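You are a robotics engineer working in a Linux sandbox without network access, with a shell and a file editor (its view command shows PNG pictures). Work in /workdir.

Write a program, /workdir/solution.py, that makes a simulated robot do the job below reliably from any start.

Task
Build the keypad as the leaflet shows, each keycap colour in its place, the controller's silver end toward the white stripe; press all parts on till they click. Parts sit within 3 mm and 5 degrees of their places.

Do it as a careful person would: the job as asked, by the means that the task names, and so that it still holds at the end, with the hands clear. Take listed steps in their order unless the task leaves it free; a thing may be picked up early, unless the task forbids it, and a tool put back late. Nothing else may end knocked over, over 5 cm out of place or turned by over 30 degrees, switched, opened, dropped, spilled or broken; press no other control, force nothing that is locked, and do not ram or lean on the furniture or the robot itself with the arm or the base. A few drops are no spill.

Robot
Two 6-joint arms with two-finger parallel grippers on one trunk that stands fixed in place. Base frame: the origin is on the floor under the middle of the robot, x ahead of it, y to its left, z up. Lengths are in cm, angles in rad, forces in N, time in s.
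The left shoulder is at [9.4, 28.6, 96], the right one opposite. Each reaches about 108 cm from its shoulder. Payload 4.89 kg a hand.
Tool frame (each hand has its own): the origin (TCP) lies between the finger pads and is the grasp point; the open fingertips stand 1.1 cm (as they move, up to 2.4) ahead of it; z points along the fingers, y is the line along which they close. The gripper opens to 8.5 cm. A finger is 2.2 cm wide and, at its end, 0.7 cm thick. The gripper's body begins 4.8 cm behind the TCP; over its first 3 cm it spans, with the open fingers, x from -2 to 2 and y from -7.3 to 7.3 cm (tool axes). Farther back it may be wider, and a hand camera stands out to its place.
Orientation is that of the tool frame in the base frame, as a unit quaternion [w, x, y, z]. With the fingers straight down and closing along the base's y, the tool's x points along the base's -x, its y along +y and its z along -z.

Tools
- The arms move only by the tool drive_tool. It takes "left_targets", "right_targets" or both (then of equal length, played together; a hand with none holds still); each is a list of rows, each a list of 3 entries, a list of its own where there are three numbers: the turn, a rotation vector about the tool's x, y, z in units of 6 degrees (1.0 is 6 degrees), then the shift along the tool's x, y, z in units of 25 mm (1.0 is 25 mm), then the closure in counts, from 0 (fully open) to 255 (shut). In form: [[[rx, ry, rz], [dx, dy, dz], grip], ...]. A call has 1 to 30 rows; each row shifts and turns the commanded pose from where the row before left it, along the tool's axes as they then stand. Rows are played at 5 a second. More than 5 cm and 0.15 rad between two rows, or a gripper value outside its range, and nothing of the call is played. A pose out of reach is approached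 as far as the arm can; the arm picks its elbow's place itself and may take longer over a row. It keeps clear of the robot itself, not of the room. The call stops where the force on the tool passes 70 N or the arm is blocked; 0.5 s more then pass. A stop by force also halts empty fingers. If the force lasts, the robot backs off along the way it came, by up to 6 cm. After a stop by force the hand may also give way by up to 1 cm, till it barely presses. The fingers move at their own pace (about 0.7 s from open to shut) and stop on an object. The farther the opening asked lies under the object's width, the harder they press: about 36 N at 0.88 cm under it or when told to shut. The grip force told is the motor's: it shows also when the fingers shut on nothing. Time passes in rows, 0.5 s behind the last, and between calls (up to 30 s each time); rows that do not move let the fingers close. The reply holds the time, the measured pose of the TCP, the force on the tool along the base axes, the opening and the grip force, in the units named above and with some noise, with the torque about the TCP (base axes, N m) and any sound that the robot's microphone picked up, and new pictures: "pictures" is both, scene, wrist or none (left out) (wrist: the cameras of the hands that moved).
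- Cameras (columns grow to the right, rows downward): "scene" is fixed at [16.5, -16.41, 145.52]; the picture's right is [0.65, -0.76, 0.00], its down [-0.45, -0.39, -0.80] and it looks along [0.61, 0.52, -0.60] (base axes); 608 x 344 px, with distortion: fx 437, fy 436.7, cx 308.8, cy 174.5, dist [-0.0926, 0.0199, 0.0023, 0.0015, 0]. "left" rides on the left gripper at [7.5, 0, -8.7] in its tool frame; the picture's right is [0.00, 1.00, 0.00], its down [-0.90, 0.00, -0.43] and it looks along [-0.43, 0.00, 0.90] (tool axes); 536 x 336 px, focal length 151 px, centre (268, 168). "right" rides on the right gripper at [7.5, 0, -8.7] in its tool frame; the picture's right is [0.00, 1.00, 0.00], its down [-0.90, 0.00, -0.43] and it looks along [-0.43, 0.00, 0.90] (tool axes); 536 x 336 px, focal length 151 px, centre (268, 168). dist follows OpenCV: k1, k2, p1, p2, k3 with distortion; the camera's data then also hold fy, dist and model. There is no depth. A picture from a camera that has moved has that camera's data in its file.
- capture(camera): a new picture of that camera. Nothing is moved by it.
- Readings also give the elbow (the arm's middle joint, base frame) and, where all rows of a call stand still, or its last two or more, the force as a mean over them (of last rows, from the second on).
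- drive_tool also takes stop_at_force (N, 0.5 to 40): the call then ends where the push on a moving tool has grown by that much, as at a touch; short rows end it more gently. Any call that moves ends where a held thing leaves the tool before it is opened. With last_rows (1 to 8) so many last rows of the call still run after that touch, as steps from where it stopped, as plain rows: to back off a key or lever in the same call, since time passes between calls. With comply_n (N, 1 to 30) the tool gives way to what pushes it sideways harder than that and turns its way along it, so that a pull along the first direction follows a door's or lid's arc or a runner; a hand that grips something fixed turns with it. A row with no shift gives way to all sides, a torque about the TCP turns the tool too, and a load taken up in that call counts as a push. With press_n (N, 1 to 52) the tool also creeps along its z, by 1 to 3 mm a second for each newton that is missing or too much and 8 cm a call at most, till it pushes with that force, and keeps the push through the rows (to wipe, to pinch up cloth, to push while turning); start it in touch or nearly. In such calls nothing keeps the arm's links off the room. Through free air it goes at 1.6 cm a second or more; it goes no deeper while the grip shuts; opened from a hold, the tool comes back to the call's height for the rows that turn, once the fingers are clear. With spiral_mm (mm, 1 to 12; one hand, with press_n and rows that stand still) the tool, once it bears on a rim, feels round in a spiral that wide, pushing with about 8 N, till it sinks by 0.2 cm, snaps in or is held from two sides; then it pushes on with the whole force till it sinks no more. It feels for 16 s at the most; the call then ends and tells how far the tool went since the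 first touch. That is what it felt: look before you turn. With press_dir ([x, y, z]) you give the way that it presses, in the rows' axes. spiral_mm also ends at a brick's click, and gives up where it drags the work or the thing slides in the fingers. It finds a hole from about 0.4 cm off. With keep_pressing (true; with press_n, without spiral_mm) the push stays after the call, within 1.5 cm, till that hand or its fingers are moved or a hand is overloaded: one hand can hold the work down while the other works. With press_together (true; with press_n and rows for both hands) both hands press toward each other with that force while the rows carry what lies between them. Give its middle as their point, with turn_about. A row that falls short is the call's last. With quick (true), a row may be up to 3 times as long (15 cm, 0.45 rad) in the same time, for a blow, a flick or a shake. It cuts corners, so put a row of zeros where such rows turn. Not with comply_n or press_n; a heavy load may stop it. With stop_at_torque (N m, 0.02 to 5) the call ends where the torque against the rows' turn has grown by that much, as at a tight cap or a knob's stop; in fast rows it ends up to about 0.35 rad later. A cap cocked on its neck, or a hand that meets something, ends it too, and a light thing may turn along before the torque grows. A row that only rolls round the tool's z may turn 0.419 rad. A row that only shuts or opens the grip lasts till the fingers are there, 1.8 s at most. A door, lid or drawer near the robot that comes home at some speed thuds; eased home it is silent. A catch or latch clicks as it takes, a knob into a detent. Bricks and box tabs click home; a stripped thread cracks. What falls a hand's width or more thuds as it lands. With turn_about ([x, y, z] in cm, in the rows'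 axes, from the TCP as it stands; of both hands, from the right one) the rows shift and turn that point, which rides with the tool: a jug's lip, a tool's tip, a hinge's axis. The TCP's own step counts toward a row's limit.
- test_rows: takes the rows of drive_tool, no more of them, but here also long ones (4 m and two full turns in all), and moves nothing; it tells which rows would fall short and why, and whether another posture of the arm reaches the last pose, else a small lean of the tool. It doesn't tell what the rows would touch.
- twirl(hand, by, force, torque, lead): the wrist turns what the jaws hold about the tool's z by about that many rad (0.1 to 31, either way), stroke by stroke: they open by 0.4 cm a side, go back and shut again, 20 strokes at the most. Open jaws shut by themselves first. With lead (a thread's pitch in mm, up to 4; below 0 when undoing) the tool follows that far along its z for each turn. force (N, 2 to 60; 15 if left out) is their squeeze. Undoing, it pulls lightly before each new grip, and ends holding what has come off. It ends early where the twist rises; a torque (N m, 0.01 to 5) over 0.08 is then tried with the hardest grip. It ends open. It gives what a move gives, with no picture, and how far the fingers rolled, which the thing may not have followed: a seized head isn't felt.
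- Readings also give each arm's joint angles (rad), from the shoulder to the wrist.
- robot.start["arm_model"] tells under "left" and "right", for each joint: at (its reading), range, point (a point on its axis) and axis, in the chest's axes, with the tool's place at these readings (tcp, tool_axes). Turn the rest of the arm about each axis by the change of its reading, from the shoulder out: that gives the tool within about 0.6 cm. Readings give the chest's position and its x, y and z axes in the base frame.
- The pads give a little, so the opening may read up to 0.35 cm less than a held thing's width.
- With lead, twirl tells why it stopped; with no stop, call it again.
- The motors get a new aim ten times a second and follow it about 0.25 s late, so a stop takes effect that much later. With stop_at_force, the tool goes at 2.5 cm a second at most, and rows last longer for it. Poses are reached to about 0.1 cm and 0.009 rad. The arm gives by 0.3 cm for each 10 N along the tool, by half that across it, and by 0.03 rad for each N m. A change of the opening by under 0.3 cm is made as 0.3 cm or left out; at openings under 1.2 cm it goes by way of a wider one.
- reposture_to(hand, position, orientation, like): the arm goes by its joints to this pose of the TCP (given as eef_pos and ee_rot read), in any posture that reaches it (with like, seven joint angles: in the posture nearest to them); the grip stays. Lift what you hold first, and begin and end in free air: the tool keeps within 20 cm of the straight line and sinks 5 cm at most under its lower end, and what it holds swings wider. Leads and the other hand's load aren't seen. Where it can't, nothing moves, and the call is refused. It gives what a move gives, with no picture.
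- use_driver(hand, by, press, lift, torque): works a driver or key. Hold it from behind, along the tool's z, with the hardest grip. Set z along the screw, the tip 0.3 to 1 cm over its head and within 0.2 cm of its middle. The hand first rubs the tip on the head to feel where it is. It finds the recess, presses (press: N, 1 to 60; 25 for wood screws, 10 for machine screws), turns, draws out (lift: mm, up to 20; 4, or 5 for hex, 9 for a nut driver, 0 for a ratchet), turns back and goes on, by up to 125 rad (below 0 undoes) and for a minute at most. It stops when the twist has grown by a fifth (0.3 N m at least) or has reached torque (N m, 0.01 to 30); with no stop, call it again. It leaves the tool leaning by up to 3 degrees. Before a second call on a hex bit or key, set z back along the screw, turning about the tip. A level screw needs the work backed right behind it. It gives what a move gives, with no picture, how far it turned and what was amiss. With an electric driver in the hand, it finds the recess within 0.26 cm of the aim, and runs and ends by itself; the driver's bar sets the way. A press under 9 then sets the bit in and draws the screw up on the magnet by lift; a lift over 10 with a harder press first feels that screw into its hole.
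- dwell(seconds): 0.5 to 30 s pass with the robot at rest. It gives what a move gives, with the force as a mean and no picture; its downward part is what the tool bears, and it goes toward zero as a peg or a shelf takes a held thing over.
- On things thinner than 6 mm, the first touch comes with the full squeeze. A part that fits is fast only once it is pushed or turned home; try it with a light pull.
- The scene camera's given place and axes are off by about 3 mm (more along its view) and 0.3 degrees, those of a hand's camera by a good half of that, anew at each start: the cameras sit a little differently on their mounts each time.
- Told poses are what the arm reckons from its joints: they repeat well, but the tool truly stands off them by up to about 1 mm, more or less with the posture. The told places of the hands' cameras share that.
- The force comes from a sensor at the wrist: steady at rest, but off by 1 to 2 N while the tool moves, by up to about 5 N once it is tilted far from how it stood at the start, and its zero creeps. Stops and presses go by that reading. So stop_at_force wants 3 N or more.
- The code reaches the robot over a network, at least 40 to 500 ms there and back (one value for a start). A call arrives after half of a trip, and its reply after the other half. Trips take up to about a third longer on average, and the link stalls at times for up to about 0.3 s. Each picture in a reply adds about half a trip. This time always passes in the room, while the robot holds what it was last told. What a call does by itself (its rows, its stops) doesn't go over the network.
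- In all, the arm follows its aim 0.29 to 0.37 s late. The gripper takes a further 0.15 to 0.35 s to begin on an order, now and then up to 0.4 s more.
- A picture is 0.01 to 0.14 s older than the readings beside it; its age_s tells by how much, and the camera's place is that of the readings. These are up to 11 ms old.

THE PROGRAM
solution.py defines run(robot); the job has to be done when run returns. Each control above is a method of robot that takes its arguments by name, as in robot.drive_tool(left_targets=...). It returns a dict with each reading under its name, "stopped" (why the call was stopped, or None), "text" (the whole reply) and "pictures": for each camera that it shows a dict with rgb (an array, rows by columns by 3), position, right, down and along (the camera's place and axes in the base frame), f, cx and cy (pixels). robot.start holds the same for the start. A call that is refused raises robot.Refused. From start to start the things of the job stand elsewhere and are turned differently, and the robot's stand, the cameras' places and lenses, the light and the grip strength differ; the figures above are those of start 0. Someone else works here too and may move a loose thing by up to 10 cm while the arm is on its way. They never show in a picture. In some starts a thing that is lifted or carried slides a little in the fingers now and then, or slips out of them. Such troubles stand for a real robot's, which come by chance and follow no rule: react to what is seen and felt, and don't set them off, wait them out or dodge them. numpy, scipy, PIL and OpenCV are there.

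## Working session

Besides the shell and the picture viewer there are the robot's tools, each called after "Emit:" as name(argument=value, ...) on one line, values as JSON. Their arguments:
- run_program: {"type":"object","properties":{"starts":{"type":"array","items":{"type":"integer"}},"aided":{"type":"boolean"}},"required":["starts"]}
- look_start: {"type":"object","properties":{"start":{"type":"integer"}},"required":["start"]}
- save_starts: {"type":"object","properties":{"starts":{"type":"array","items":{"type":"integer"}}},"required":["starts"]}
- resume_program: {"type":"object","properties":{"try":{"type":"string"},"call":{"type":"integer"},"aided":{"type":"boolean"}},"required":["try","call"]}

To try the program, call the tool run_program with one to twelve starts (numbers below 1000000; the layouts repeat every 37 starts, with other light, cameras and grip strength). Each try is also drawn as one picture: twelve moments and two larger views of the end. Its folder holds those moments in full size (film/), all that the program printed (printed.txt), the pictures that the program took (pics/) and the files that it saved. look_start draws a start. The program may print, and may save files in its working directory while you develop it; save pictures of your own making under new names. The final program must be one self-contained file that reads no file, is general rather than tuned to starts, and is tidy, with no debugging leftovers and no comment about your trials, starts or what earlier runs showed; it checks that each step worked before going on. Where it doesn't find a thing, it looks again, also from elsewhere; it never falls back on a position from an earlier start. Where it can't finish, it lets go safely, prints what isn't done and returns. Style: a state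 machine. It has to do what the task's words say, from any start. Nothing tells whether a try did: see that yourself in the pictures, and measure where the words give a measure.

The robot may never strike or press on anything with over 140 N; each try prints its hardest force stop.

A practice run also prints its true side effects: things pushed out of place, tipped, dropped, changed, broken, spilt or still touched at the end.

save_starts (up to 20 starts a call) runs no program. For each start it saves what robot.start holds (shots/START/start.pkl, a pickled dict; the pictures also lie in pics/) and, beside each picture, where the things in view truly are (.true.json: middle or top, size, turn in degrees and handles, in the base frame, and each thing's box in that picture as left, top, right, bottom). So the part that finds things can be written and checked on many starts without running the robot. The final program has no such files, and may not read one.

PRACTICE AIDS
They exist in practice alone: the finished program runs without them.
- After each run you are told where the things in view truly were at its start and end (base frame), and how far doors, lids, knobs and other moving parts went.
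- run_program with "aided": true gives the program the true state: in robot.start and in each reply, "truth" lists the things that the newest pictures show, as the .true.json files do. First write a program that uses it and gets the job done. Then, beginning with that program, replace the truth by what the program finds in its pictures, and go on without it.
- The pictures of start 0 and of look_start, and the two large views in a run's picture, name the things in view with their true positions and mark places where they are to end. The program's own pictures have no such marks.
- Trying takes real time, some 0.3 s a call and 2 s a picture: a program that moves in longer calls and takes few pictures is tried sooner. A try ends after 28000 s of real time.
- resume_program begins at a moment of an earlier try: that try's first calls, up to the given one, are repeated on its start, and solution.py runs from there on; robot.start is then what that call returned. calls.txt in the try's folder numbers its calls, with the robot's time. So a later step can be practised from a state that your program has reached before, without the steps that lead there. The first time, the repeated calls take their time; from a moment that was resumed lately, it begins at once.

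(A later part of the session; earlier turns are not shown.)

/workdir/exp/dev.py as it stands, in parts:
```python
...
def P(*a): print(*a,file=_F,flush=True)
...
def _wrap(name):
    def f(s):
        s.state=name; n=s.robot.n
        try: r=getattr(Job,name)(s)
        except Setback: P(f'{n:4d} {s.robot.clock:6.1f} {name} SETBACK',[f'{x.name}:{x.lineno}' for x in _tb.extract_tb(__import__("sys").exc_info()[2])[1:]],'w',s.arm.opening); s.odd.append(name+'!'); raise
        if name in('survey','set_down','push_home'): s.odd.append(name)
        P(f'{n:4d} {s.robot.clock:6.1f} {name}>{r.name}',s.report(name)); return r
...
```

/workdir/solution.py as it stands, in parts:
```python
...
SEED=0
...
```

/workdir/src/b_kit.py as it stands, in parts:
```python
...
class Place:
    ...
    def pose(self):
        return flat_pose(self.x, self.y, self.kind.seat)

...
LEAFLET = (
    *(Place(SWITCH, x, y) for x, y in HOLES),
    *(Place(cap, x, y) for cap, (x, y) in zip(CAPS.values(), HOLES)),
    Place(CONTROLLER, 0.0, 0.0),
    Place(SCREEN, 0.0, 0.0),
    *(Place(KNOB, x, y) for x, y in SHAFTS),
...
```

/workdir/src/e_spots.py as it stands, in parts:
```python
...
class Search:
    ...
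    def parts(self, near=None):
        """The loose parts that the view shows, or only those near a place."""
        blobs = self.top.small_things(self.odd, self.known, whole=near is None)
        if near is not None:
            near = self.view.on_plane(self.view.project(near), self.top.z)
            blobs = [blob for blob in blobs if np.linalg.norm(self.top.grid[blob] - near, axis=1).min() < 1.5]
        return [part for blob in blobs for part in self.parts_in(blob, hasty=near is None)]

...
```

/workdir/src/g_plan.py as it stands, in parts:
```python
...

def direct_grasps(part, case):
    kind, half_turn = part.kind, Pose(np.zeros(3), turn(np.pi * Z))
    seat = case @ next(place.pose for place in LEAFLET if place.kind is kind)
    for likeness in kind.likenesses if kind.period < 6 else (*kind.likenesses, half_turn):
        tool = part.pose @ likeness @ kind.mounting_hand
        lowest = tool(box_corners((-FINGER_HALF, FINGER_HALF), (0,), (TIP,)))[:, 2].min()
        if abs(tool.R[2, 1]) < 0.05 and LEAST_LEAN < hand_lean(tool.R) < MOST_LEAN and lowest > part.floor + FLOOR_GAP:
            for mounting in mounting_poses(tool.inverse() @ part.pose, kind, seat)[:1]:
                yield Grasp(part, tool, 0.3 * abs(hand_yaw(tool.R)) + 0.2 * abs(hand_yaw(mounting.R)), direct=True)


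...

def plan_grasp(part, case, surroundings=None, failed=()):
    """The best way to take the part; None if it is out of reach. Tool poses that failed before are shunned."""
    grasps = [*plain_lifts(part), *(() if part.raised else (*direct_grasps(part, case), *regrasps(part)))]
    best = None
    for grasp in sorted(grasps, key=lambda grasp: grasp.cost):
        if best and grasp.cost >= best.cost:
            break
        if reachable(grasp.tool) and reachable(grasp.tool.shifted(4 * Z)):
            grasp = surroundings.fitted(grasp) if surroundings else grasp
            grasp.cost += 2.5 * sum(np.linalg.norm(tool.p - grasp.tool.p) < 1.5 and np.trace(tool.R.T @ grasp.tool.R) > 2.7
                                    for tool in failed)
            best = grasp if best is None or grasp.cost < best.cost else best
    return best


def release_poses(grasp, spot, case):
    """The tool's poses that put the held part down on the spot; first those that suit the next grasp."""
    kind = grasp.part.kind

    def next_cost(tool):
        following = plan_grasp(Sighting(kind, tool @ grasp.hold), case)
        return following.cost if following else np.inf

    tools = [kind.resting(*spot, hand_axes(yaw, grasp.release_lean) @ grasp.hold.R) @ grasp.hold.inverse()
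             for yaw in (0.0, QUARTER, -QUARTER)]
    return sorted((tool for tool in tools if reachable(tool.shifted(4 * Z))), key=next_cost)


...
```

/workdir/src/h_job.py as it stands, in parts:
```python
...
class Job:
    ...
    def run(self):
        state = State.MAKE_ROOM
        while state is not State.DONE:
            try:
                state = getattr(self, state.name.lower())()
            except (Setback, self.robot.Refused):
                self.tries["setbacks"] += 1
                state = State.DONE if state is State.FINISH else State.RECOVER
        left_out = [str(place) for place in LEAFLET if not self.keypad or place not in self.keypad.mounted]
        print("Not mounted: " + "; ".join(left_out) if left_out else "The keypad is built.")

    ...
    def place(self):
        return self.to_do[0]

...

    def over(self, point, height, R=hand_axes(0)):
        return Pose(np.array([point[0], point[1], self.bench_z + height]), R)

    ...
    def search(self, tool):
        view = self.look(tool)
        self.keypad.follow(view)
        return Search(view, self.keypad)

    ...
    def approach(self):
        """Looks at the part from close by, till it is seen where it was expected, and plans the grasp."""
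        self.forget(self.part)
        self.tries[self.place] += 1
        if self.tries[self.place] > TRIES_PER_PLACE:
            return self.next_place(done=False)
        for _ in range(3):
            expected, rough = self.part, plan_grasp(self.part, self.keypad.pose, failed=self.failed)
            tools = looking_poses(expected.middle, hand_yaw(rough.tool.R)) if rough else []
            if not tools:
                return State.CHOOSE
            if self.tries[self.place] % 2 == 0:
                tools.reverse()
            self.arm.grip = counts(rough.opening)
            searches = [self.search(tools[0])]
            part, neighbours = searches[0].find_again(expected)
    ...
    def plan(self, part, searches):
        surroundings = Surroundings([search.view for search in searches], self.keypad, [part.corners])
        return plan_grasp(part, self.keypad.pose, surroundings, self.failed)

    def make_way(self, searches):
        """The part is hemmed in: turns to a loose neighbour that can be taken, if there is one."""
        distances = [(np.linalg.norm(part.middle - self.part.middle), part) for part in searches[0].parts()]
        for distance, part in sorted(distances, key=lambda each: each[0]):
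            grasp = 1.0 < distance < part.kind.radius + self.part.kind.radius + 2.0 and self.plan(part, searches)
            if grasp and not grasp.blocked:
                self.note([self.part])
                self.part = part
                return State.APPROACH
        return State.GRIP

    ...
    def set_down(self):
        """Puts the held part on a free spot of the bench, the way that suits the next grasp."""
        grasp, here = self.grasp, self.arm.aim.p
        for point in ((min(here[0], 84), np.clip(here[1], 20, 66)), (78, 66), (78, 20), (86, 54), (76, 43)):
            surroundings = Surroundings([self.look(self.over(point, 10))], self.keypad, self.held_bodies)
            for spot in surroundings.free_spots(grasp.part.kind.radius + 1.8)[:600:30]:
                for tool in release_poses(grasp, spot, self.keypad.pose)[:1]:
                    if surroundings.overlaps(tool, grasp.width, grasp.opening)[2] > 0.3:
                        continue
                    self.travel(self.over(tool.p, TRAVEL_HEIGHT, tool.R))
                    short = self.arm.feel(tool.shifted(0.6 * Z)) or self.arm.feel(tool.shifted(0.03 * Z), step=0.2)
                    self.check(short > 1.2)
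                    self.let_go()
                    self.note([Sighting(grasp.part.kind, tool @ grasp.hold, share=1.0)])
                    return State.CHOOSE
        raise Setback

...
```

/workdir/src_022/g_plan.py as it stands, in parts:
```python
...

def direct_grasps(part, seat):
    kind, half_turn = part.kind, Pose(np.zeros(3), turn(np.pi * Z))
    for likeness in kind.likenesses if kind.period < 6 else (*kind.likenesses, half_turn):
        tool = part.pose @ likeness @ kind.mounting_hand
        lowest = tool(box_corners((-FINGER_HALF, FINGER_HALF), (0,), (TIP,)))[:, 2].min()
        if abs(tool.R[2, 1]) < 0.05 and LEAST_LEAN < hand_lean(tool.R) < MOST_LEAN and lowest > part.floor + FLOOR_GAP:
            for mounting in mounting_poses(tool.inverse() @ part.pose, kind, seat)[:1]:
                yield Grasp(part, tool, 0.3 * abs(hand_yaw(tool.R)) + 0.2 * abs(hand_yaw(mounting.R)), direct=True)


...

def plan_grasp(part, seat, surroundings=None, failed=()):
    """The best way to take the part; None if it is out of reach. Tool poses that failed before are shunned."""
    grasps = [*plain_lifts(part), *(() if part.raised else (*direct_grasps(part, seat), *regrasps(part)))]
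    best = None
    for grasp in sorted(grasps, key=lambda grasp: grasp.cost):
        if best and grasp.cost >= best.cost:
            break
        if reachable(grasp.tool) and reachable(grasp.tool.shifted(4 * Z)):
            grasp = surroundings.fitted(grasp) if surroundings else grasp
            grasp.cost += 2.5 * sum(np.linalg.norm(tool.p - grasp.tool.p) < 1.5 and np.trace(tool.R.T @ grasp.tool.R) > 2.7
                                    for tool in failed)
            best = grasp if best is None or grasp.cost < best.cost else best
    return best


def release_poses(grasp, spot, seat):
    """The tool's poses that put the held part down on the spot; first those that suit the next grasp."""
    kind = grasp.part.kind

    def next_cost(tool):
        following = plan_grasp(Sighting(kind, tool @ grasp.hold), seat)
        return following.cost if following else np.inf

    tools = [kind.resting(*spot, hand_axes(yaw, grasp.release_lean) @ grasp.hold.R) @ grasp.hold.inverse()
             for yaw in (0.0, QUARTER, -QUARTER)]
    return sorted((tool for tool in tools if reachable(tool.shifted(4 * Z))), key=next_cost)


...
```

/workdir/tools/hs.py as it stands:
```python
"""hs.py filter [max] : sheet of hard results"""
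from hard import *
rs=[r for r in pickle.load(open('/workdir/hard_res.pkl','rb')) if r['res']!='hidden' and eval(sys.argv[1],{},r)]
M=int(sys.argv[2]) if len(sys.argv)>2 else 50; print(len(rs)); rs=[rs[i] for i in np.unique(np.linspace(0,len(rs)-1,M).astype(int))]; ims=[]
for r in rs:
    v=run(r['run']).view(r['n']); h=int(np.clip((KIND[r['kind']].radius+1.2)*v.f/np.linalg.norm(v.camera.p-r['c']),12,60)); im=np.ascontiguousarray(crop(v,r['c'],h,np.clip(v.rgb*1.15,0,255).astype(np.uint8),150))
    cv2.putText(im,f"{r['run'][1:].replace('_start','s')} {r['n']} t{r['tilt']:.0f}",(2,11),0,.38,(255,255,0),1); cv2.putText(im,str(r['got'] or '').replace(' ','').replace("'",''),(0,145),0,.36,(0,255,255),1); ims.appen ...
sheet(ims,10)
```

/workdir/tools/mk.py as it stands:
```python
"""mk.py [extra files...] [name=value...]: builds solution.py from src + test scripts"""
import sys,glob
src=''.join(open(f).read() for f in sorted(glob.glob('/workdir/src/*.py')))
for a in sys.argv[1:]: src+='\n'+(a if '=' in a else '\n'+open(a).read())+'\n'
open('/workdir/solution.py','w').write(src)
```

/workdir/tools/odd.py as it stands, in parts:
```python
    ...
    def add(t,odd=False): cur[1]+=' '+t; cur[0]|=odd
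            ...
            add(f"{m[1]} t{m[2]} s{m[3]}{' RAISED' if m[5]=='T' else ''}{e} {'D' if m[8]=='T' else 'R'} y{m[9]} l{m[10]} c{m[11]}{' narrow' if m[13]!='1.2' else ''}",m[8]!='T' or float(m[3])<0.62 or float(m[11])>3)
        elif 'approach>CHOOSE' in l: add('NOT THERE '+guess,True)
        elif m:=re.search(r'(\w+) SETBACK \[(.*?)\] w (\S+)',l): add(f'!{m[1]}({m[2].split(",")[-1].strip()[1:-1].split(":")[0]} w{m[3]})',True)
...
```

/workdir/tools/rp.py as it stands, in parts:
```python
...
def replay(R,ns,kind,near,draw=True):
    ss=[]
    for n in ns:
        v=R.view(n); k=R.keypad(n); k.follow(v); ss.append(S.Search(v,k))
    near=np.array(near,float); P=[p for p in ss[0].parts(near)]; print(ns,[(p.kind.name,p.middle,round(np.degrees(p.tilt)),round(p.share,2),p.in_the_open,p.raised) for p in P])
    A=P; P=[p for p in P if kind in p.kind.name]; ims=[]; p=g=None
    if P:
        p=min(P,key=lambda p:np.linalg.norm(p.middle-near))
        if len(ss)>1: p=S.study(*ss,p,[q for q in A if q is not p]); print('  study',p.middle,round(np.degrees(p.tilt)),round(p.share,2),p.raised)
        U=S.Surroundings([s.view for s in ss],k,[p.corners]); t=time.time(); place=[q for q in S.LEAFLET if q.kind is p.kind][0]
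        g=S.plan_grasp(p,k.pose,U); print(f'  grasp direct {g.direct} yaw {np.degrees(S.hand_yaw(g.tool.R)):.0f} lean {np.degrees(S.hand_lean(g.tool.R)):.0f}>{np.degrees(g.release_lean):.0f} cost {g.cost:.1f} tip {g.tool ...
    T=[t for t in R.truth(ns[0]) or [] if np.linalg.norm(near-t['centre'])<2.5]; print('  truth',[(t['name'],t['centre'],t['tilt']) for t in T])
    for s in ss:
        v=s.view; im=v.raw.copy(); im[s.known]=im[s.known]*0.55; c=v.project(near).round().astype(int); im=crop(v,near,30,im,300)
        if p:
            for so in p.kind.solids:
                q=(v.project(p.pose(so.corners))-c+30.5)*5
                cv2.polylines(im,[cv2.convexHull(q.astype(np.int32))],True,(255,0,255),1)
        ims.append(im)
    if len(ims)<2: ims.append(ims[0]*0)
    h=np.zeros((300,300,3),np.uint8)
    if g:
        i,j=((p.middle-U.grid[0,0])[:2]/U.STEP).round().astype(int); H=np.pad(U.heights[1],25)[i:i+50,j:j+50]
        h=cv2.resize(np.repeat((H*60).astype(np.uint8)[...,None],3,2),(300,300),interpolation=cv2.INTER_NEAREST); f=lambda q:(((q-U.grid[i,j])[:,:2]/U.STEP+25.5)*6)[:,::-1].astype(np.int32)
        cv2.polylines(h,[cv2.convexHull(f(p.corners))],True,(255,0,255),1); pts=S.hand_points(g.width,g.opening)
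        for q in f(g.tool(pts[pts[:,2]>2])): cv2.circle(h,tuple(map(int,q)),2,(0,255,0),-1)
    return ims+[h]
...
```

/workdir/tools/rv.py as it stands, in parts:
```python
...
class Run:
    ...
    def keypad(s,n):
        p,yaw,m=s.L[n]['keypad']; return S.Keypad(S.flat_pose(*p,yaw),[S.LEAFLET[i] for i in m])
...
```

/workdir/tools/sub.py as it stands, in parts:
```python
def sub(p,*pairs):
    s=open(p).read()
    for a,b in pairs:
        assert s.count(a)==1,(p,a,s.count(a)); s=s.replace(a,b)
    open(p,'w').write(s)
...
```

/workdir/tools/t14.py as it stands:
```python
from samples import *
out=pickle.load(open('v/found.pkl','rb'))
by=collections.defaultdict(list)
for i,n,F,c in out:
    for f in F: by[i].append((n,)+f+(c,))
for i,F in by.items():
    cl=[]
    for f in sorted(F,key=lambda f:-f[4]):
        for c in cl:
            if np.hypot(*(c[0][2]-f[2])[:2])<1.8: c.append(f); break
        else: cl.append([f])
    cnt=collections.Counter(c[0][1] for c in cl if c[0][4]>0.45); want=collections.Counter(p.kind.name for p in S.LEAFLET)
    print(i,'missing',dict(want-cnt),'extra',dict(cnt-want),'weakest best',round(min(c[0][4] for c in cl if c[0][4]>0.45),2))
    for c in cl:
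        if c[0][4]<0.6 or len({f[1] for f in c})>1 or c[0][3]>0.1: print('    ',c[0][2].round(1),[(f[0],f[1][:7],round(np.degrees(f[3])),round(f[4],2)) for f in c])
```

```bash
cd /workdir/tools && python - <<'EOF'
from sub import *
sub('/workdir/src/g_plan.py',
('def direct_grasps(part, case):','def direct_grasps(part, seat):'),
('''    seat = case @ next(place.pose for place in LEAFLET if place.kind is kind)
''',''),
('def plan_grasp(part, case, surroundings','def plan_grasp(part, seat, surroundings'),
('direct_grasps(part, case), *regrasps','direct_grasps(part, seat), *regrasps'),
('def release_poses(grasp, spot, case):','def release_poses(grasp, spot, seat):'),
('tool @ grasp.hold), case)','tool @ grasp.hold), seat)'))
J='/workdir/src/h_job.py'
sub(J,('release_poses(grasp, spot, self.keypad.pose)','release_poses(grasp, spot, self.seat_of(grasp.part))'),
('plan_grasp(self.part, self.keypad.pose, failed=self.failed)','plan_grasp(self.part, self.seat_of(self.part), failed=self.failed)'),
('plan_grasp(part, self.keypad.pose, surroundings','plan_grasp(part, self.seat_of(part), surroundings'),
('''    def over(self, point''','''    def seat_of(self, part):
        return self.keypad.pose @ next(place.pose for place in (*self.to_do, *LEAFLET) if place.kind is part.kind)

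    def over(self, point'''),
('for part in searches[0].parts()]\n','for search in searches for part in search.parts()]\n'),
('except (Setback, self.robot.Refused):','except (Setback, self.robot.Refused, ValueError, cv2.error):'))
sub('/workdir/tools/rp.py',("k.pose,U","k.pose@place.pose,U"))
sub('/workdir/exp/dev.py',
("        if name in('survey','set_down'","        except Exception: P('Traceback',_tb.format_exc()[-600:]); s.odd.append('EXC'); raise\n        if name in('survey','set_down'"))
sub('/workdir/tools/odd.py',("        elif 'approach>CHOOSE' in l:","        elif 'approach>APPROACH' in l: add('MAKE WAY '+l.split('APPROACH')[1][:22],True)\n        elif 'approach>CHOOSE' in l:"))
EOF
cat t13.py | head -30; cat t28.py | head -20; export OMP_NUM_THREADS=1 OPENBLAS_NUM_THREADS=1; time python t13.py | tail -3; python t14.py | tail -15 | cut -c1-200
```

```text
from samples import *
import multiprocessing as mp
def one(i):
    G=Log(i); out=[]
    for n in ['sv0','sv1','sv2','sv3','sv4','sv5']:
        v=G.view(n); T=G.truth(n); c=[t for t in T if t['name']=='keypad case'][0]
        kp=S.Keypad(S.flat_pose(*c['centre'][:2],74,np.radians(c['yaw'])))
        out.append((i,n,[(f.kind.name,f.middle,f.tilt,f.share,f.pose.yaw,f.pose.R) for f in S.Search(v,kp).parts()],v.camera.p))
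    return out
cv2.setNumThreads(1)
with mp.Pool(2) as p: pickle.dump(sum(p.map(one,list(RUNS)),[]),open('v/found.pkl','wb'))
from rv import *
ims=[]
for tag in ('019_start6','016_start2','016_start10','016_start3','016_start36'):
    R=Run(tag); c=0
    for n,l in R.L.items():
        if not l['keypad'] or l['state'] not in('carry','recover','survey','set_down') or 17 not in l['keypad'][2]: continue
        v=R.view(n); k=R.keypad(n); k.follow(v); place=S.LEAFLET[17]; pose=k.pose@place.pose; kind=place.kind
        if np.linalg.norm(v.camera.p-pose.p)>24 or (v.covered_by([pose(kind.corners)])&v.own_hand).sum()>15 or c>1: continue
        c+=1; s=S.Search(v,S.Keypad(k.pose,[p for p in k.mounted if p is not place]))
        hidden=s.known&~v.covered_by([pose(kind.corners)])|v.own_hand; P=S.Patch(v,pose(kind.middle),kind.radius+0.3,hidden)
        f=P.usable and S.fit_part([P],kind,pose,5); print(tag,n,l['state'],f and (round(f.share,2),f.pose.p-pose.p,P.light))
        im=v.raw//3; px=P.pixels.astype(int); im[px[1],px[0]]=v.raw[px[1],px[0]]; ims.append(crop(v,pose(kind.middle),50,im,300))
sheet(ims,5)multiprocessing.pool.RemoteTraceback: 
"""
Traceback (most recent call last):
  File "/workdir/tools/t13.py", line 4, in one
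    G=Log(i); out=[]
  File "/workdir/tools/data.py", line 7, in __init__
    def __init__(s,i): s.L={d['name']:d for d in pickle.load(open(RUNS[i],'rb'))}; s.i=i; s.err=CAL[i][0] if i in CAL else np.zeros(6)
                                                             ~~~~^^^^^^^^^^^^^^
FileNotFoundError: [Errno 2] No such file or directory: 'runs/007_start3/log.pkl'
"""

The above exception was the direct cause of the following exception:

Traceback (most recent call last):
  File "/workdir/tools/t13.py", line 11, in <module>
    with mp.Pool(2) as p: pickle.dump(sum(p.map(one,list(RUNS)),[]),open('v/found.pkl','wb'))
                                          ~~~~~^^^^^^^^^^^^^^^^
FileNotFoundError: [Errno 2] No such file or directory: 'runs/007_start3/log.pkl'

real	0m0.467s
user	0m0.413s
sys	0m0.056s
Traceback (most recent call last):
  File "/workdir/tools/t14.py", line 2, in <module>
    out=pickle.load(open('v/found.pkl','rb'))
                    ~~~~^^^^^^^^^^^^^^^^^^^^
FileNotFoundError: [Errno 2] No such file or directory: 'v/found.pkl'
```

```bash
cd /workdir && export OMP_NUM_THREADS=1 OPENBLAS_NUM_THREADS=1; time python tools/t13.py | tail -3; python tools/t14.py | tail -15 | cut -c1-200
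```

```text
     [71.4 46.5 74.8] [('sv2', 'switch', 102, np.float64(0.83)), ('sv0', 'switch', 102, np.float64(0.83)), ('sv1', 'switch', 102, np.float64(0.76))]
7 missing {} extra {} weakest best 0.86
8 missing {} extra {} weakest best 0.82
9 missing {} extra {} weakest best 0.84
10 missing {'knob': 1} extra {} weakest best 0.85
36 missing {} extra {} weakest best 0.81
11 missing {} extra {} weakest best 0.85
12 missing {} extra {} weakest best 0.86
13 missing {} extra {} weakest best 0.86
14 missing {} extra {} weakest best 0.84
15 missing {} extra {} weakest best 0.84
16 missing {} extra {} weakest best 0.85
17 missing {} extra {} weakest best 0.89
18 missing {} extra {} weakest best 0.85
     [83.8 43.7 74.6] [('sv5', 'control', 0, 0.92), ('sv0', 'control', 0, 0.91), ('sv2', 'control', 0, 0.89), ('sv3', 'control', 0, 0.88), ('sv4', 'screen', 90, 0.68)]
real	2m34.589s
user	4m48.993s
sys	0m1.825s
```

```bash
cd /workdir/tools && export OMP_NUM_THREADS=1 OPENBLAS_NUM_THREADS=1; time python hard.py eval; python hs.py "res!='ok'" 30
```

```text
('keycap', 'close', 'easy') {'ok': 18, 'wrong': 0, 'none': 0, 'tiltbad': 0} share 0.91
('keycap', 'close', 'hard') {'ok': 44, 'wrong': 0, 'none': 0, 'tiltbad': 4} share 0.89
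('keycap', 'far', 'easy') {'ok': 5, 'wrong': 0, 'none': 0, 'tiltbad': 0} share 0.93
('keycap', 'far', 'hard') {'ok': 14, 'wrong': 0, 'none': 2, 'tiltbad': 4} share 0.91
('roller', 'close', 'easy') {'ok': 2, 'wrong': 0, 'none': 0, 'tiltbad': 0} share 0.87
('roller', 'close', 'hard') {'ok': 75, 'wrong': 0, 'none': 2, 'tiltbad': 0} share 0.82
('roller', 'far', 'hard') {'ok': 16, 'wrong': 0, 'none': 3, 'tiltbad': 0} share 0.86
('screen', 'close', 'easy') {'ok': 1, 'wrong': 0, 'none': 0, 'tiltbad': 0} share 0.50
('screen', 'close', 'hard') {'ok': 17, 'wrong': 0, 'none': 1, 'tiltbad': 0} share 0.80
('screen', 'far', 'easy') {'ok': 1, 'wrong': 0, 'none': 0, 'tiltbad': 0} share 0.92
('screen', 'far', 'hard') {'ok': 9, 'wrong': 0, 'none': 0, 'tiltbad': 0} share 0.85
('switch', 'close', 'easy') {'ok': 15, 'wrong': 0, 'none': 0, 'tiltbad': 0} share 0.83
('switch', 'close', 'hard') {'ok': 227, 'wrong': 1, 'none': 0, 'tiltbad': 7} share 0.81
('switch', 'far', 'easy') {'ok': 0, 'wrong': 0, 'none': 0, 'tiltbad': 0} share 0.00
('switch', 'far', 'hard') {'ok': 61, 'wrong': 1, 'none': 5, 'tiltbad': 7} share 0.80
15
real	5m47.809s
user	10m59.752s
sys	0m0.944s
```

```bash
cd /workdir && cp -r src src_023 && python tools/mk.py exp/dev.py exp/drop.py SEED=1 RATE=0.25 "MODES=['keypad','seat','rim','tray','near','near','path']" && python -c "import ast;ast.parse(open('solution.py').read())"
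```

```text
(no output)
```

Emit:
run_program(starts=[30,31,32,33,34,35,37,39,42,73], aided=true)

```text
start 30: the program ran to its end; ended at 1282 s after 639 calls; force stops 0; side effects: none; picture: runs/023_start30/film.png
truly, at the start (base frame, cm): keypad case middle [79.5, 35.6, 75.7], turned -88.0 degrees; controller board middle [86.6, 21.6, 74.6], turned 56.0 degrees; keypad screen middle [83.2, 46.6, 75.0], turned 177.0 degrees; key switch middle [88.9, 55.3, 74.9], turned -149.0 degrees; red keycap middle [92.9, 24.2, 74.6], turned 53.0 degrees; key switch middle [63.1, 21.4, 74.9], turned -75.0 degrees; orange keycap middle [76.8, 24.3, 74.6], turned 157.0 degrees; key switch middle [66.9, 46.1, 74.9], turned 81.0 degrees; yellow keycap middle [90.3, 15.8, 74.6], turned -7.0 degrees; key switch middle [95.1, 43.6, 74.9], turned 25.0 degrees; green keycap middle [69.2, 17.3, 74.6], turned 97.0 degrees; key switch middle [64.6, 56.3, 74.9], turned -90.0 degrees; white keycap middle [67.1, 31.8, 74.6], turned 156.0 degrees; key switch middle [81.0, 24.2, 74.9], turned 93.0 degrees; pink keycap middle [63.5, 41.0, 74.6], turned -106.0 degrees; key switch middle [91.9, 33.0, 74.9], turned 113.0 degrees
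truly, at the end (base frame, cm): keypad case middle [78.8, 35.8, 75.7], turned -84.0 degrees; keypad screen middle [78.8, 35.8, 77.0], turned 96.0 degrees; red keycap middle [82.3, 39.5, 77.3], turned 6.0 degrees; orange keycap middle [82.5, 37.3, 77.3], turned 96.0 degrees; yellow keycap middle [82.7, 35.1, 77.3], turned -84.0 degrees; green keycap middle [82.9, 32.9, 77.3], turned -174.0 degrees; white keycap middle [74.7, 38.7, 77.3], turned -174.0 degrees; pink keycap middle [74.9, 36.5, 77.3], turned -174.0 degrees; purple keycap middle [75.2, 34.3, 77.3], turned -84.0 degrees; blue keycap middle [75.4, 32.1, 77.3], turned -84.0 degrees; brass knob middle [79.3, 30.9, 77.1], turned -21.0 degrees; brass knob middle [78.3, 40.7, 77.1], turned -111.0 degrees; switch holder middle [74.5, 53.7, 74.7], turned -90.0 degrees; teal kit box left front ear middle [67.4, -34.7, 74.1], turned to -0.0 degrees (shut 90.0, open 0.0); teal kit box left side middle [67.4, -23.9, 74.1], turned to 0.0 degrees (shut 90.0, open 0.0); teal kit box left back ear middle [67.4, -13.2, 74.1], turned to 0.0 degrees (shut 90.0, open 0.0)
truly, parts that move: teal kit box left front ear turns from 90 (shut) to 0 (open) degrees: -0 at the start, -0 to -0 on the way, -0 at the end; teal kit box left side turns from 90 (shut) to 0 (open) degrees: 0 at the start, 0 to 0 on the way, 0 at the end; teal kit box left back ear turns from 90 (shut) to 0 (open) degrees: 0 at the start, 0 to 0 on the way, 0 at the end
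The keypad is built.
calls 639 cpu 135 {'set_down': 13}

start 31: the program ran to its end; ended at 802 s after 439 calls; force stops 0; side effects: none; picture: runs/023_start31/film.png
truly, at the start (base frame, cm): keypad case middle [82.5, 38.0, 75.7], turned -89.0 degrees; controller board middle [81.7, 64.6, 74.6], turned -152.0 degrees; keypad screen middle [67.3, 66.7, 75.0], turned -153.0 degrees; key switch middle [87.6, 55.0, 74.9], turned -59.0 degrees; red keycap middle [64.1, 38.1, 74.6], turned -130.0 degrees; key switch middle [64.2, 56.6, 74.9], turned 171.0 degrees; orange keycap middle [83.2, 25.3, 74.6], turned -118.0 degrees; key switch middle [67.8, 28.7, 74.9], turned -11.0 degrees; yellow keycap middle [67.1, 8.4, 74.6], turned 146.0 degrees; key switch middle [70.0, 14.1, 74.9], turned -104.0 degrees; green keycap middle [78.9, 22.2, 74.6], turned 139.0 degrees; key switch middle [72.1, 38.1, 74.9], turned 178.0 degrees; white keycap middle [63.3, 48.3, 74.6], turned 139.0 degrees; key switch middle [87.9, 26.8, 74.9], turned 84.0 degrees; pink keycap middle [93.6, 30.6, 74.6], turned 177.0 degrees; key switch middle [81.5, 52.8, 74.9], turned -112.0 degrees
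truly, at the end (base frame, cm): keypad case middle [82.5, 38.1, 75.7], turned -90.0 degrees; keypad screen middle [82.5, 38.1, 77.0], turned -90.0 degrees; key switch middle [86.3, 34.8, 76.1], turned 0.0 degrees; red keycap middle [86.2, 41.4, 77.3], turned -179.0 degrees; key switch middle [78.7, 34.8, 76.1], turned 91.0 degrees; orange keycap middle [86.3, 39.2, 77.3], turned -179.0 degrees; yellow keycap middle [86.3, 37.0, 77.3], turned 90.0 degrees; green keycap middle [86.3, 34.8, 77.3], turned 90.0 degrees; white keycap middle [78.6, 41.4, 77.3], turned -89.0 degrees; pink keycap middle [78.7, 39.2, 77.3], turned 90.0 degrees; purple keycap middle [78.7, 37.0, 77.3], turned -179.0 degrees; blue keycap middle [78.7, 34.8, 77.3], turned -179.0 degrees; brass knob middle [82.4, 43.0, 77.1], turned -16.0 degrees; brass knob middle [82.5, 33.2, 77.1], turned 69.0 degrees; switch holder middle [74.5, 53.8, 74.7], turned -90.0 degrees; teal kit box left front ear middle [67.4, -34.7, 74.1], turned to -0.0 degrees (shut 90.0, open 0.0)
truly, parts that move: teal kit box left front ear turns from 90 (shut) to 0 (open) degrees: -0 at the start, -0 to -0 on the way, -0 at the end
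The keypad is built.
calls 439 cpu 65 {'set_down': 3}

start 32: the program ran to its end; ended at 1479 s after 806 calls; force stops 0; side effects: none; picture: runs/023_start32/film.png
truly, at the start (base frame, cm): keypad case middle [78.9, 37.7, 75.7], turned -88.0 degrees; controller board middle [62.3, 61.9, 74.6], turned -142.0 degrees; keypad screen middle [65.7, 38.4, 75.0], turned -108.0 degrees; key switch middle [96.5, 48.3, 74.9], turned -12.0 degrees; red keycap middle [73.2, 16.8, 74.6], turned 121.0 degrees; key switch middle [63.8, 44.3, 74.9], turned -132.0 degrees; orange keycap middle [67.0, 24.4, 74.6], turned 112.0 degrees; key switch middle [90.7, 32.1, 74.9], turned -81.0 degrees; yellow keycap middle [65.2, 15.0, 74.6], turned 177.0 degrees; key switch middle [94.6, 51.9, 74.9], turned 117.0 degrees; green keycap middle [82.2, 26.5, 74.6], turned -35.0 degrees; key switch middle [72.7, 69.8, 74.9], turned 144.0 degrees; white keycap middle [90.6, 11.3, 74.6], turned -153.0 degrees; key switch middle [89.5, 40.9, 74.9], turned 2.0 degrees; pink keycap middle [90.8, 25.5, 74.6], turned 87.0 degrees; key switch middle [83.9, 65.3, 74.9], turned -46.0 degrees
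truly, at the end (base frame, cm): keypad case middle [78.9, 37.9, 75.7], turned -88.0 degrees; keypad screen middle [78.9, 37.9, 77.0], turned 91.0 degrees; red keycap middle [82.6, 41.3, 77.3], turned -179.0 degrees; orange keycap middle [82.7, 39.1, 77.3], turned -89.0 degrees; yellow keycap middle [82.8, 36.9, 77.3], turned 92.0 degrees; green keycap middle [82.8, 34.7, 77.3], turned -89.0 degrees; white keycap middle [75.1, 41.0, 77.3], turned -88.0 degrees; pink keycap middle [75.1, 38.8, 77.3], turned 1.0 degrees; purple keycap middle [75.2, 36.6, 77.3], turned -179.0 degrees; blue keycap middle [75.2, 34.4, 77.3], turned 92.0 degrees; brass knob middle [79.1, 33.0, 77.1], turned -157.0 degrees; brass knob middle [78.8, 42.8, 77.1], turned 68.0 degrees; switch holder middle [74.5, 53.7, 74.7], turned -90.0 degrees; teal kit box left front ear middle [67.4, -34.7, 74.1], turned to -0.0 degrees (shut 90.0, open 0.0); teal kit box left side middle [67.4, -23.9, 74.1], turned to 0.0 degrees (shut 90.0, open 0.0); teal kit box left back ear middle [67.4, -13.2, 74.1], turned to 0.0 degrees (shut 90.0, open 0.0)
truly, parts that move: teal kit box left front ear turns from 90 (shut) to 0 (open) degrees: -0 at the start, -0 to -0 on the way, -0 at the end; teal kit box left side turns from 90 (shut) to 0 (open) degrees: 0 at the start, 0 to 0 on the way, 0 at the end; teal kit box left back ear turns from 90 (shut) to 0 (open) degrees: 0 at the start, 0 to 0 on the way, 0 at the end
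The keypad is built.
calls 806 cpu 181 {'set_down': 17, 'survey': 10, 'grip!': 4}

start 33: the program ran to its end; ended at 1947 s after 927 calls; force stops 0; side effects: none; picture: runs/023_start33/film.png
truly, at the start (base frame, cm): keypad case middle [82.3, 37.4, 75.7], turned -81.0 degrees; controller board middle [85.1, 59.5, 74.6], turned -174.0 degrees; keypad screen middle [98.8, 58.2, 75.0], turned 113.0 degrees; key switch middle [64.1, 63.0, 74.9], turned 150.0 degrees; red keycap middle [64.2, 39.6, 74.6], turned -177.0 degrees; key switch middle [64.8, 56.1, 74.9], turned -18.0 degrees; orange keycap middle [62.5, 9.6, 74.6], turned 8.0 degrees; key switch middle [93.7, 27.3, 74.9], turned -172.0 degrees; yellow keycap middle [96.9, 38.9, 74.6], turned 63.0 degrees; key switch middle [60.7, 48.9, 74.9], turned -95.0 degrees; green keycap middle [92.4, 13.1, 74.6], turned -110.0 degrees; key switch middle [81.7, 65.8, 74.9], turned -152.0 degrees; white keycap middle [70.5, 37.5, 74.6], turned -139.0 degrees; key switch middle [92.1, 37.2, 74.9], turned 59.0 degrees; pink keycap middle [70.6, 33.1, 74.6], turned 64.0 degrees; key switch middle [91.8, 46.1, 74.9], turned -33.0 degrees
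truly, at the end (base frame, cm): keypad case middle [82.2, 37.1, 75.7], turned -81.0 degrees; keypad screen middle [82.2, 37.1, 77.0], turned 98.0 degrees; red keycap middle [85.5, 41.0, 77.3], turned 99.0 degrees; orange keycap middle [99.7, 34.0, 74.6], turned -86.0 degrees; yellow keycap middle [86.1, 36.6, 77.3], turned 9.0 degrees; green keycap middle [86.5, 34.4, 77.3], turned -171.0 degrees; white keycap middle [78.0, 39.8, 77.3], turned -81.0 degrees; key switch middle [85.8, 38.8, 76.1], turned 9.0 degrees; pink keycap middle [78.3, 37.7, 77.3], turned 9.0 degrees; purple keycap middle [78.6, 35.5, 77.3], turned -81.0 degrees; blue keycap middle [79.0, 33.3, 77.3], turned -172.0 degrees; brass knob middle [81.5, 42.0, 77.1], turned -107.0 degrees; brass knob middle [82.9, 32.3, 77.1], turned -108.0 degrees; switch holder middle [74.5, 53.7, 74.7], turned -89.0 degrees; teal kit box left front ear middle [67.4, -34.7, 74.1], turned to -0.0 degrees (shut 90.0, open 0.0); teal kit box left side middle [67.4, -23.9, 74.1], turned to 0.0 degrees (shut 90.0, open 0.0)
truly, parts that move: teal kit box left front ear turns from 90 (shut) to 0 (open) degrees: -0 at the start, -0 to -0 on the way, -0 at the end; teal kit box left side turns from 90 (shut) to 0 (open) degrees: 0 at the start, 0 to 0 on the way, 0 at the end
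Not mounted: orange keycap at (-1.1, +3.8)
calls 927 cpu 265 {'set_down': 14, 'survey': 46, 'grip!': 17}

start 34: the program ran to its end; ended at 1512 s after 728 calls; force stops 0; side effects: none; picture: runs/023_start34/film.png
truly, at the start (base frame, cm): keypad case middle [78.1, 35.5, 75.7], turned -91.0 degrees; controller board middle [92.8, 66.8, 74.6], turned 114.0 degrees; keypad screen middle [90.2, 31.1, 75.0], turned -36.0 degrees; key switch middle [88.1, 41.3, 74.9], turned 137.0 degrees; red keycap middle [69.3, 17.7, 74.6], turned -7.0 degrees; key switch middle [68.0, 29.0, 74.9], turned -105.0 degrees; orange keycap middle [65.2, 51.3, 74.6], turned -5.0 degrees; key switch middle [65.5, 64.7, 74.9], turned -164.0 degrees; yellow keycap middle [67.3, 34.8, 74.6], turned -118.0 degrees; key switch middle [87.5, 63.0, 74.9], turned 147.0 degrees; green keycap middle [66.7, 39.8, 74.6], turned -104.0 degrees; key switch middle [95.7, 35.8, 74.9], turned 12.0 degrees; white keycap middle [93.6, 13.2, 74.6], turned -127.0 degrees; key switch middle [87.7, 51.9, 74.9], turned 118.0 degrees; pink keycap middle [83.8, 14.9, 74.6], turned -132.0 degrees; key switch middle [84.3, 48.1, 74.9], turned 9.0 degrees
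truly, at the end (base frame, cm): keypad case middle [78.2, 35.4, 75.7], turned -91.0 degrees; keypad screen middle [78.2, 35.4, 77.0], turned -90.0 degrees; red keycap middle [82.1, 38.7, 77.3], turned -91.0 degrees; orange keycap middle [82.0, 36.5, 77.3], turned -90.0 degrees; yellow keycap middle [82.0, 34.3, 77.3], turned 179.0 degrees; key switch middle [82.0, 32.1, 76.1], turned 89.0 degrees; green keycap middle [82.0, 32.1, 77.3], turned 179.0 degrees; white keycap middle [74.5, 38.7, 77.3], turned -91.0 degrees; key switch middle [74.4, 32.1, 76.1], turned 179.0 degrees; pink keycap middle [74.4, 36.5, 77.3], turned 179.0 degrees; purple keycap middle [74.4, 34.3, 77.3], turned -1.0 degrees; blue keycap middle [74.4, 32.1, 77.3], turned -1.0 degrees; brass knob middle [78.2, 30.5, 77.1], turned 157.0 degrees; brass knob middle [78.3, 40.3, 77.1], turned -158.0 degrees; switch holder middle [74.5, 53.7, 74.7], turned -90.0 degrees; teal kit box left front ear middle [67.4, -34.7, 74.1], turned to -0.0 degrees (shut 90.0, open 0.0)
truly, parts that move: teal kit box left front ear turns from 90 (shut) to 0 (open) degrees: -0 at the start, -0 to -0 on the way, -0 at the end
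The keypad is built.
calls 728 cpu 132 {'set_down': 15, 'survey': 2, 'grip!': 2}

start 35: the program ran to its end; ended at 1544 s after 832 calls; force stops 0; side effects: none; picture: runs/023_start35/film.png
truly, at the start (base frame, cm): keypad case middle [76.7, 35.5, 75.7], turned -7.0 degrees; controller board middle [63.8, 53.9, 74.6], turned -6.0 degrees; keypad screen middle [93.0, 64.5, 75.0], turned 69.0 degrees; key switch middle [86.9, 48.3, 74.9], turned 128.0 degrees; red keycap middle [72.3, 26.2, 74.6], turned 136.0 degrees; key switch middle [65.2, 31.1, 74.9], turned 156.0 degrees; orange keycap middle [61.3, 49.7, 74.6], turned -13.0 degrees; key switch middle [84.9, 71.5, 74.9], turned -40.0 degrees; yellow keycap middle [94.1, 16.9, 74.6], turned -107.0 degrees; key switch middle [81.1, 50.0, 74.9], turned -98.0 degrees; green keycap middle [93.2, 12.8, 74.6], turned -96.0 degrees; key switch middle [78.7, 69.8, 74.9], turned 107.0 degrees; white keycap middle [96.4, 23.1, 74.6], turned -142.0 degrees; key switch middle [95.1, 43.5, 74.9], turned -161.0 degrees; pink keycap middle [89.0, 25.2, 74.6], turned 123.0 degrees; key switch middle [79.9, 21.8, 74.9], turned -167.0 degrees
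truly, at the end (base frame, cm): keypad case middle [76.6, 35.6, 75.7], turned -7.0 degrees; keypad screen middle [76.6, 35.6, 77.0], turned 173.0 degrees; red keycap middle [73.8, 39.8, 77.3], turned 173.0 degrees; orange keycap middle [76.0, 39.5, 77.3], turned -7.0 degrees; yellow keycap middle [78.1, 39.2, 77.3], turned -7.0 degrees; green keycap middle [80.3, 39.0, 77.3], turned 173.0 degrees; white keycap middle [72.9, 32.2, 77.3], turned -97.0 degrees; pink keycap middle [75.0, 32.0, 77.3], turned 83.0 degrees; purple keycap middle [77.2, 31.7, 77.3], turned -97.0 degrees; key switch middle [79.4, 31.4, 76.1], turned -97.0 degrees; blue keycap middle [79.4, 31.4, 77.3], turned -7.0 degrees; brass knob middle [81.5, 35.0, 77.1], turned 151.0 degrees; brass knob middle [71.7, 36.2, 77.1], turned -165.0 degrees; switch holder middle [74.5, 53.8, 74.7], turned -90.0 degrees; teal kit box left front ear middle [67.4, -34.7, 74.1], turned to -0.0 degrees (shut 90.0, open 0.0); teal kit box left side middle [67.4, -23.9, 74.1], turned to 0.0 degrees (shut 90.0, open 0.0)
truly, parts that move: teal kit box left front ear turns from 90 (shut) to 0 (open) degrees: -0 at the start, -0 to -0 on the way, -0 at the end; teal kit box left side turns from 90 (shut) to 0 (open) degrees: 0 at the start, 0 to 0 on the way, 0 at the end
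The keypad is built.
calls 832 cpu 130 {'set_down': 25}

start 37: the program ran to its end; ended at 1132 s after 581 calls; force stops 0; side effects: none; picture: runs/023_start37/film.png
truly, at the start (base frame, cm): keypad case middle [79.5, 36.2, 75.7], turned -90.0 degrees; controller board middle [77.4, 20.4, 74.6], turned 158.0 degrees; keypad screen middle [89.4, 31.6, 75.0], turned 60.0 degrees; key switch middle [86.6, 64.3, 74.9], turned 115.0 degrees; red keycap middle [76.6, 15.5, 74.6], turned -104.0 degrees; key switch middle [67.9, 60.3, 74.9], turned 37.0 degrees; orange keycap middle [70.6, 41.2, 74.6], turned -26.0 degrees; key switch middle [83.0, 54.7, 74.9], turned -157.0 degrees; yellow keycap middle [69.4, 22.1, 74.6], turned 139.0 degrees; key switch middle [89.2, 41.8, 74.9], turned 96.0 degrees; green keycap middle [64.6, 47.4, 74.6], turned -3.0 degrees; key switch middle [83.6, 59.2, 74.9], turned 4.0 degrees; white keycap middle [86.6, 17.3, 74.6], turned 176.0 degrees; key switch middle [83.8, 48.0, 74.9], turned -54.0 degrees; pink keycap middle [69.2, 36.8, 74.6], turned 26.0 degrees; key switch middle [71.1, 27.7, 74.9], turned 162.0 degrees
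truly, at the end (base frame, cm): keypad case middle [79.3, 36.2, 75.7], turned -89.0 degrees; keypad screen middle [79.3, 36.2, 77.0], turned 90.0 degrees; red keycap middle [83.1, 39.6, 77.3], turned -180.0 degrees; orange keycap middle [83.1, 37.4, 77.3], turned -90.0 degrees; yellow keycap middle [83.1, 35.2, 77.3], turned 91.0 degrees; green keycap middle [83.2, 33.0, 77.3], turned -90.0 degrees; white keycap middle [75.5, 39.5, 77.3], turned 91.0 degrees; pink keycap middle [75.5, 37.3, 77.3], turned 1.0 degrees; purple keycap middle [75.5, 35.1, 77.3], turned 91.0 degrees; blue keycap middle [75.6, 32.9, 77.3], turned -179.0 degrees; brass knob middle [79.4, 31.3, 77.1], turned -164.0 degrees; brass knob middle [79.3, 41.1, 77.1], turned -64.0 degrees; switch holder middle [74.5, 53.7, 74.7], turned -90.0 degrees; teal kit box left front ear middle [67.4, -34.7, 74.1], turned to -0.0 degrees (shut 90.0, open 0.0); teal kit box left side middle [67.4, -23.9, 74.1], turned to 0.0 degrees (shut 90.0, open 0.0); teal kit box left back ear middle [67.4, -13.2, 74.1], turned to 0.0 degrees (shut 90.0, open 0.0)
truly, parts that move: teal kit box left front ear turns from 90 (shut) to 0 (open) degrees: -0 at the start, -0 to -0 on the way, -0 at the end; teal kit box left side turns from 90 (shut) to 0 (open) degrees: 0 at the start, 0 to 0 on the way, 0 at the end; teal kit box left back ear turns from 90 (shut) to 0 (open) degrees: 0 at the start, 0 to 0 on the way, 0 at the end
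The keypad is built.
calls 581 cpu 118 {'set_down': 11, 'grip!': 1}

start 39: the program ran to its end; ended at 2860 s after 1118 calls; force stops 0; side effects: none; picture: runs/023_start39/film.png
truly, at the start (base frame, cm): keypad case middle [78.9, 36.0, 75.7], turned -89.0 degrees; controller board middle [90.7, 57.2, 74.6], turned 157.0 degrees; keypad screen middle [84.5, 67.1, 75.0], turned 122.0 degrees; key switch middle [85.2, 55.0, 74.9], turned 103.0 degrees; red keycap middle [95.9, 26.1, 74.6], turned 165.0 degrees; key switch middle [83.5, 48.6, 74.9], turned 107.0 degrees; orange keycap middle [64.4, 6.0, 74.6], turned 19.0 degrees; key switch middle [89.1, 47.8, 74.9], turned -17.0 degrees; yellow keycap middle [93.2, 44.4, 74.6], turned -75.0 degrees; key switch middle [67.2, 44.6, 74.9], turned -158.0 degrees; green keycap middle [80.1, 15.9, 74.6], turned 119.0 degrees; key switch middle [79.2, 22.8, 74.9], turned -75.0 degrees; white keycap middle [88.9, 14.1, 74.6], turned -64.0 degrees; key switch middle [94.5, 37.9, 74.9], turned 75.0 degrees; pink keycap middle [88.3, 27.9, 74.6], turned 67.0 degrees; key switch middle [65.0, 31.5, 74.9], turned -52.0 degrees
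truly, at the end (base frame, cm): 
Not mounted: switch at (+3.3, -3.8); blue keycap at (+3.3, -3.8); knob at (+5.0, +0.0)
calls 1118 cpu 263 {'survey': 38, 'set_down': 22, 'grip!': 5}

start 42: the program ran to its end; ended at 1863 s after 842 calls; force stops 0; side effects: none; picture: runs/023_start42/film.png
truly, at the start (base frame, cm): keypad case middle [80.7, 31.2, 75.7], turned 100.0 degrees; controller board middle [86.4, 54.5, 74.6], turned -167.0 degrees; keypad screen middle [66.0, 33.8, 75.0], turned 119.0 degrees; key switch middle [90.2, 42.0, 74.9], turned -83.0 degrees; red keycap middle [79.8, 17.9, 74.6], turned -14.0 degrees; key switch middle [85.9, 61.5, 74.9], turned 146.0 degrees; orange keycap middle [75.0, 43.1, 74.6], turned -13.0 degrees; key switch middle [64.1, 54.2, 74.9], turned -1.0 degrees; yellow keycap middle [66.1, 41.5, 74.6], turned 175.0 degrees; key switch middle [69.0, 67.7, 74.9], turned 128.0 degrees; green keycap middle [89.6, 29.0, 74.6], turned 1.0 degrees; key switch middle [71.1, 36.8, 74.9], turned -157.0 degrees; white keycap middle [88.6, 18.3, 74.6], turned -163.0 degrees; key switch middle [89.7, 50.0, 74.9], turned 146.0 degrees; pink keycap middle [98.4, 25.4, 74.6], turned 2.0 degrees; key switch middle [63.3, 63.6, 74.9], turned 87.0 degrees
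truly, at the end (base frame, cm): keypad case middle [80.9, 31.3, 75.7], turned 100.0 degrees; keypad screen middle [80.9, 31.3, 77.0], turned 100.0 degrees; red keycap middle [77.7, 27.4, 77.3], turned -80.0 degrees; orange keycap middle [77.3, 29.5, 77.3], turned -80.0 degrees; yellow keycap middle [76.9, 31.7, 77.3], turned 100.0 degrees; green keycap middle [76.6, 33.9, 77.3], turned -79.0 degrees; white keycap middle [85.2, 28.7, 77.3], turned 100.0 degrees; key switch middle [76.6, 33.9, 76.1], turned 100.0 degrees; pink keycap middle [84.8, 30.8, 77.3], turned -80.0 degrees; key switch middle [84.0, 35.2, 76.1], turned 100.0 degrees; purple keycap middle [84.4, 33.0, 77.3], turned 100.0 degrees; blue keycap middle [84.0, 35.2, 77.3], turned -170.0 degrees; brass knob middle [80.0, 36.1, 77.1], turned 84.0 degrees; brass knob middle [81.7, 26.5, 77.1], turned -29.0 degrees; switch holder middle [74.5, 53.8, 74.7], turned -90.0 degrees; teal kit box left front ear middle [67.4, -34.3, 74.2], turned to 0.0 degrees (shut 90.0, open 0.0)
truly, parts that move: teal kit box left front ear turns from 90 (shut) to 0 (open) degrees: 0 at the start, 0 to 0 on the way, 0 at the end
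The keypad is built.
calls 842 cpu 172 {'set_down': 22, 'set_down!': 1, 'push_home': 1}

start 73: the program ran to its end; ended at 1570 s after 746 calls; force stops 0; side effects: none; picture: runs/023_start73/film.png
truly, at the start (base frame, cm): keypad case middle [75.7, 34.4, 75.7], turned 151.0 degrees; controller board middle [63.6, 49.4, 74.6], turned 33.0 degrees; keypad screen middle [67.8, 64.1, 75.0], turned -36.0 degrees; key switch middle [63.0, 59.0, 74.9], turned -1.0 degrees; red keycap middle [89.8, 31.1, 74.6], turned -106.0 degrees; key switch middle [67.7, 18.9, 74.9], turned 152.0 degrees; orange keycap middle [68.4, 11.9, 74.6], turned -89.0 degrees; key switch middle [72.2, 16.3, 74.9], turned -76.0 degrees; yellow keycap middle [63.3, 5.8, 74.6], turned 37.0 degrees; key switch middle [63.6, 25.1, 74.9], turned -49.0 degrees; green keycap middle [91.9, 47.1, 74.6], turned 77.0 degrees; key switch middle [87.4, 50.7, 74.9], turned -79.0 degrees; white keycap middle [94.0, 36.4, 74.6], turned -129.0 degrees; key switch middle [74.5, 57.9, 75.5], turned 81.0 degrees; pink keycap middle [85.2, 46.6, 74.6], turned 135.0 degrees; key switch middle [74.9, 71.2, 74.9], turned 33.0 degrees
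truly, at the end (base frame, cm): keypad case middle [75.8, 34.3, 75.7], turned 150.0 degrees; keypad screen middle [75.8, 34.3, 77.0], turned -30.0 degrees; red keycap middle [76.8, 29.4, 77.3], turned -120.0 degrees; orange keycap middle [74.9, 30.5, 77.3], turned -120.0 degrees; yellow keycap middle [73.0, 31.6, 77.3], turned -30.0 degrees; key switch middle [74.8, 39.3, 76.1], turned -120.0 degrees; green keycap middle [71.1, 32.7, 77.3], turned 60.0 degrees; white keycap middle [80.6, 36.0, 77.3], turned -120.0 degrees; pink keycap middle [78.7, 37.1, 77.3], turned 150.0 degrees; key switch middle [71.1, 32.7, 76.1], turned -29.0 degrees; purple keycap middle [76.7, 38.2, 77.3], turned -120.0 degrees; blue keycap middle [74.8, 39.3, 77.3], turned 60.0 degrees; brass knob middle [71.6, 36.7, 77.1], turned 130.0 degrees; brass knob middle [80.1, 31.9, 77.1], turned 126.0 degrees; switch holder middle [75.9, 52.5, 74.7], turned -99.0 degrees; teal kit box left front ear middle [67.4, -34.7, 74.1], turned to -0.0 degrees (shut 90.0, open 0.0)
truly, parts that move: teal kit box left front ear turns from 90 (shut) to 0 (open) degrees: -0 at the start, -0 to -0 on the way, -0 at the end
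The keypad is built.
calls 746 cpu 155 {'set_down': 15, 'survey': 12, 'grip!': 1}
```

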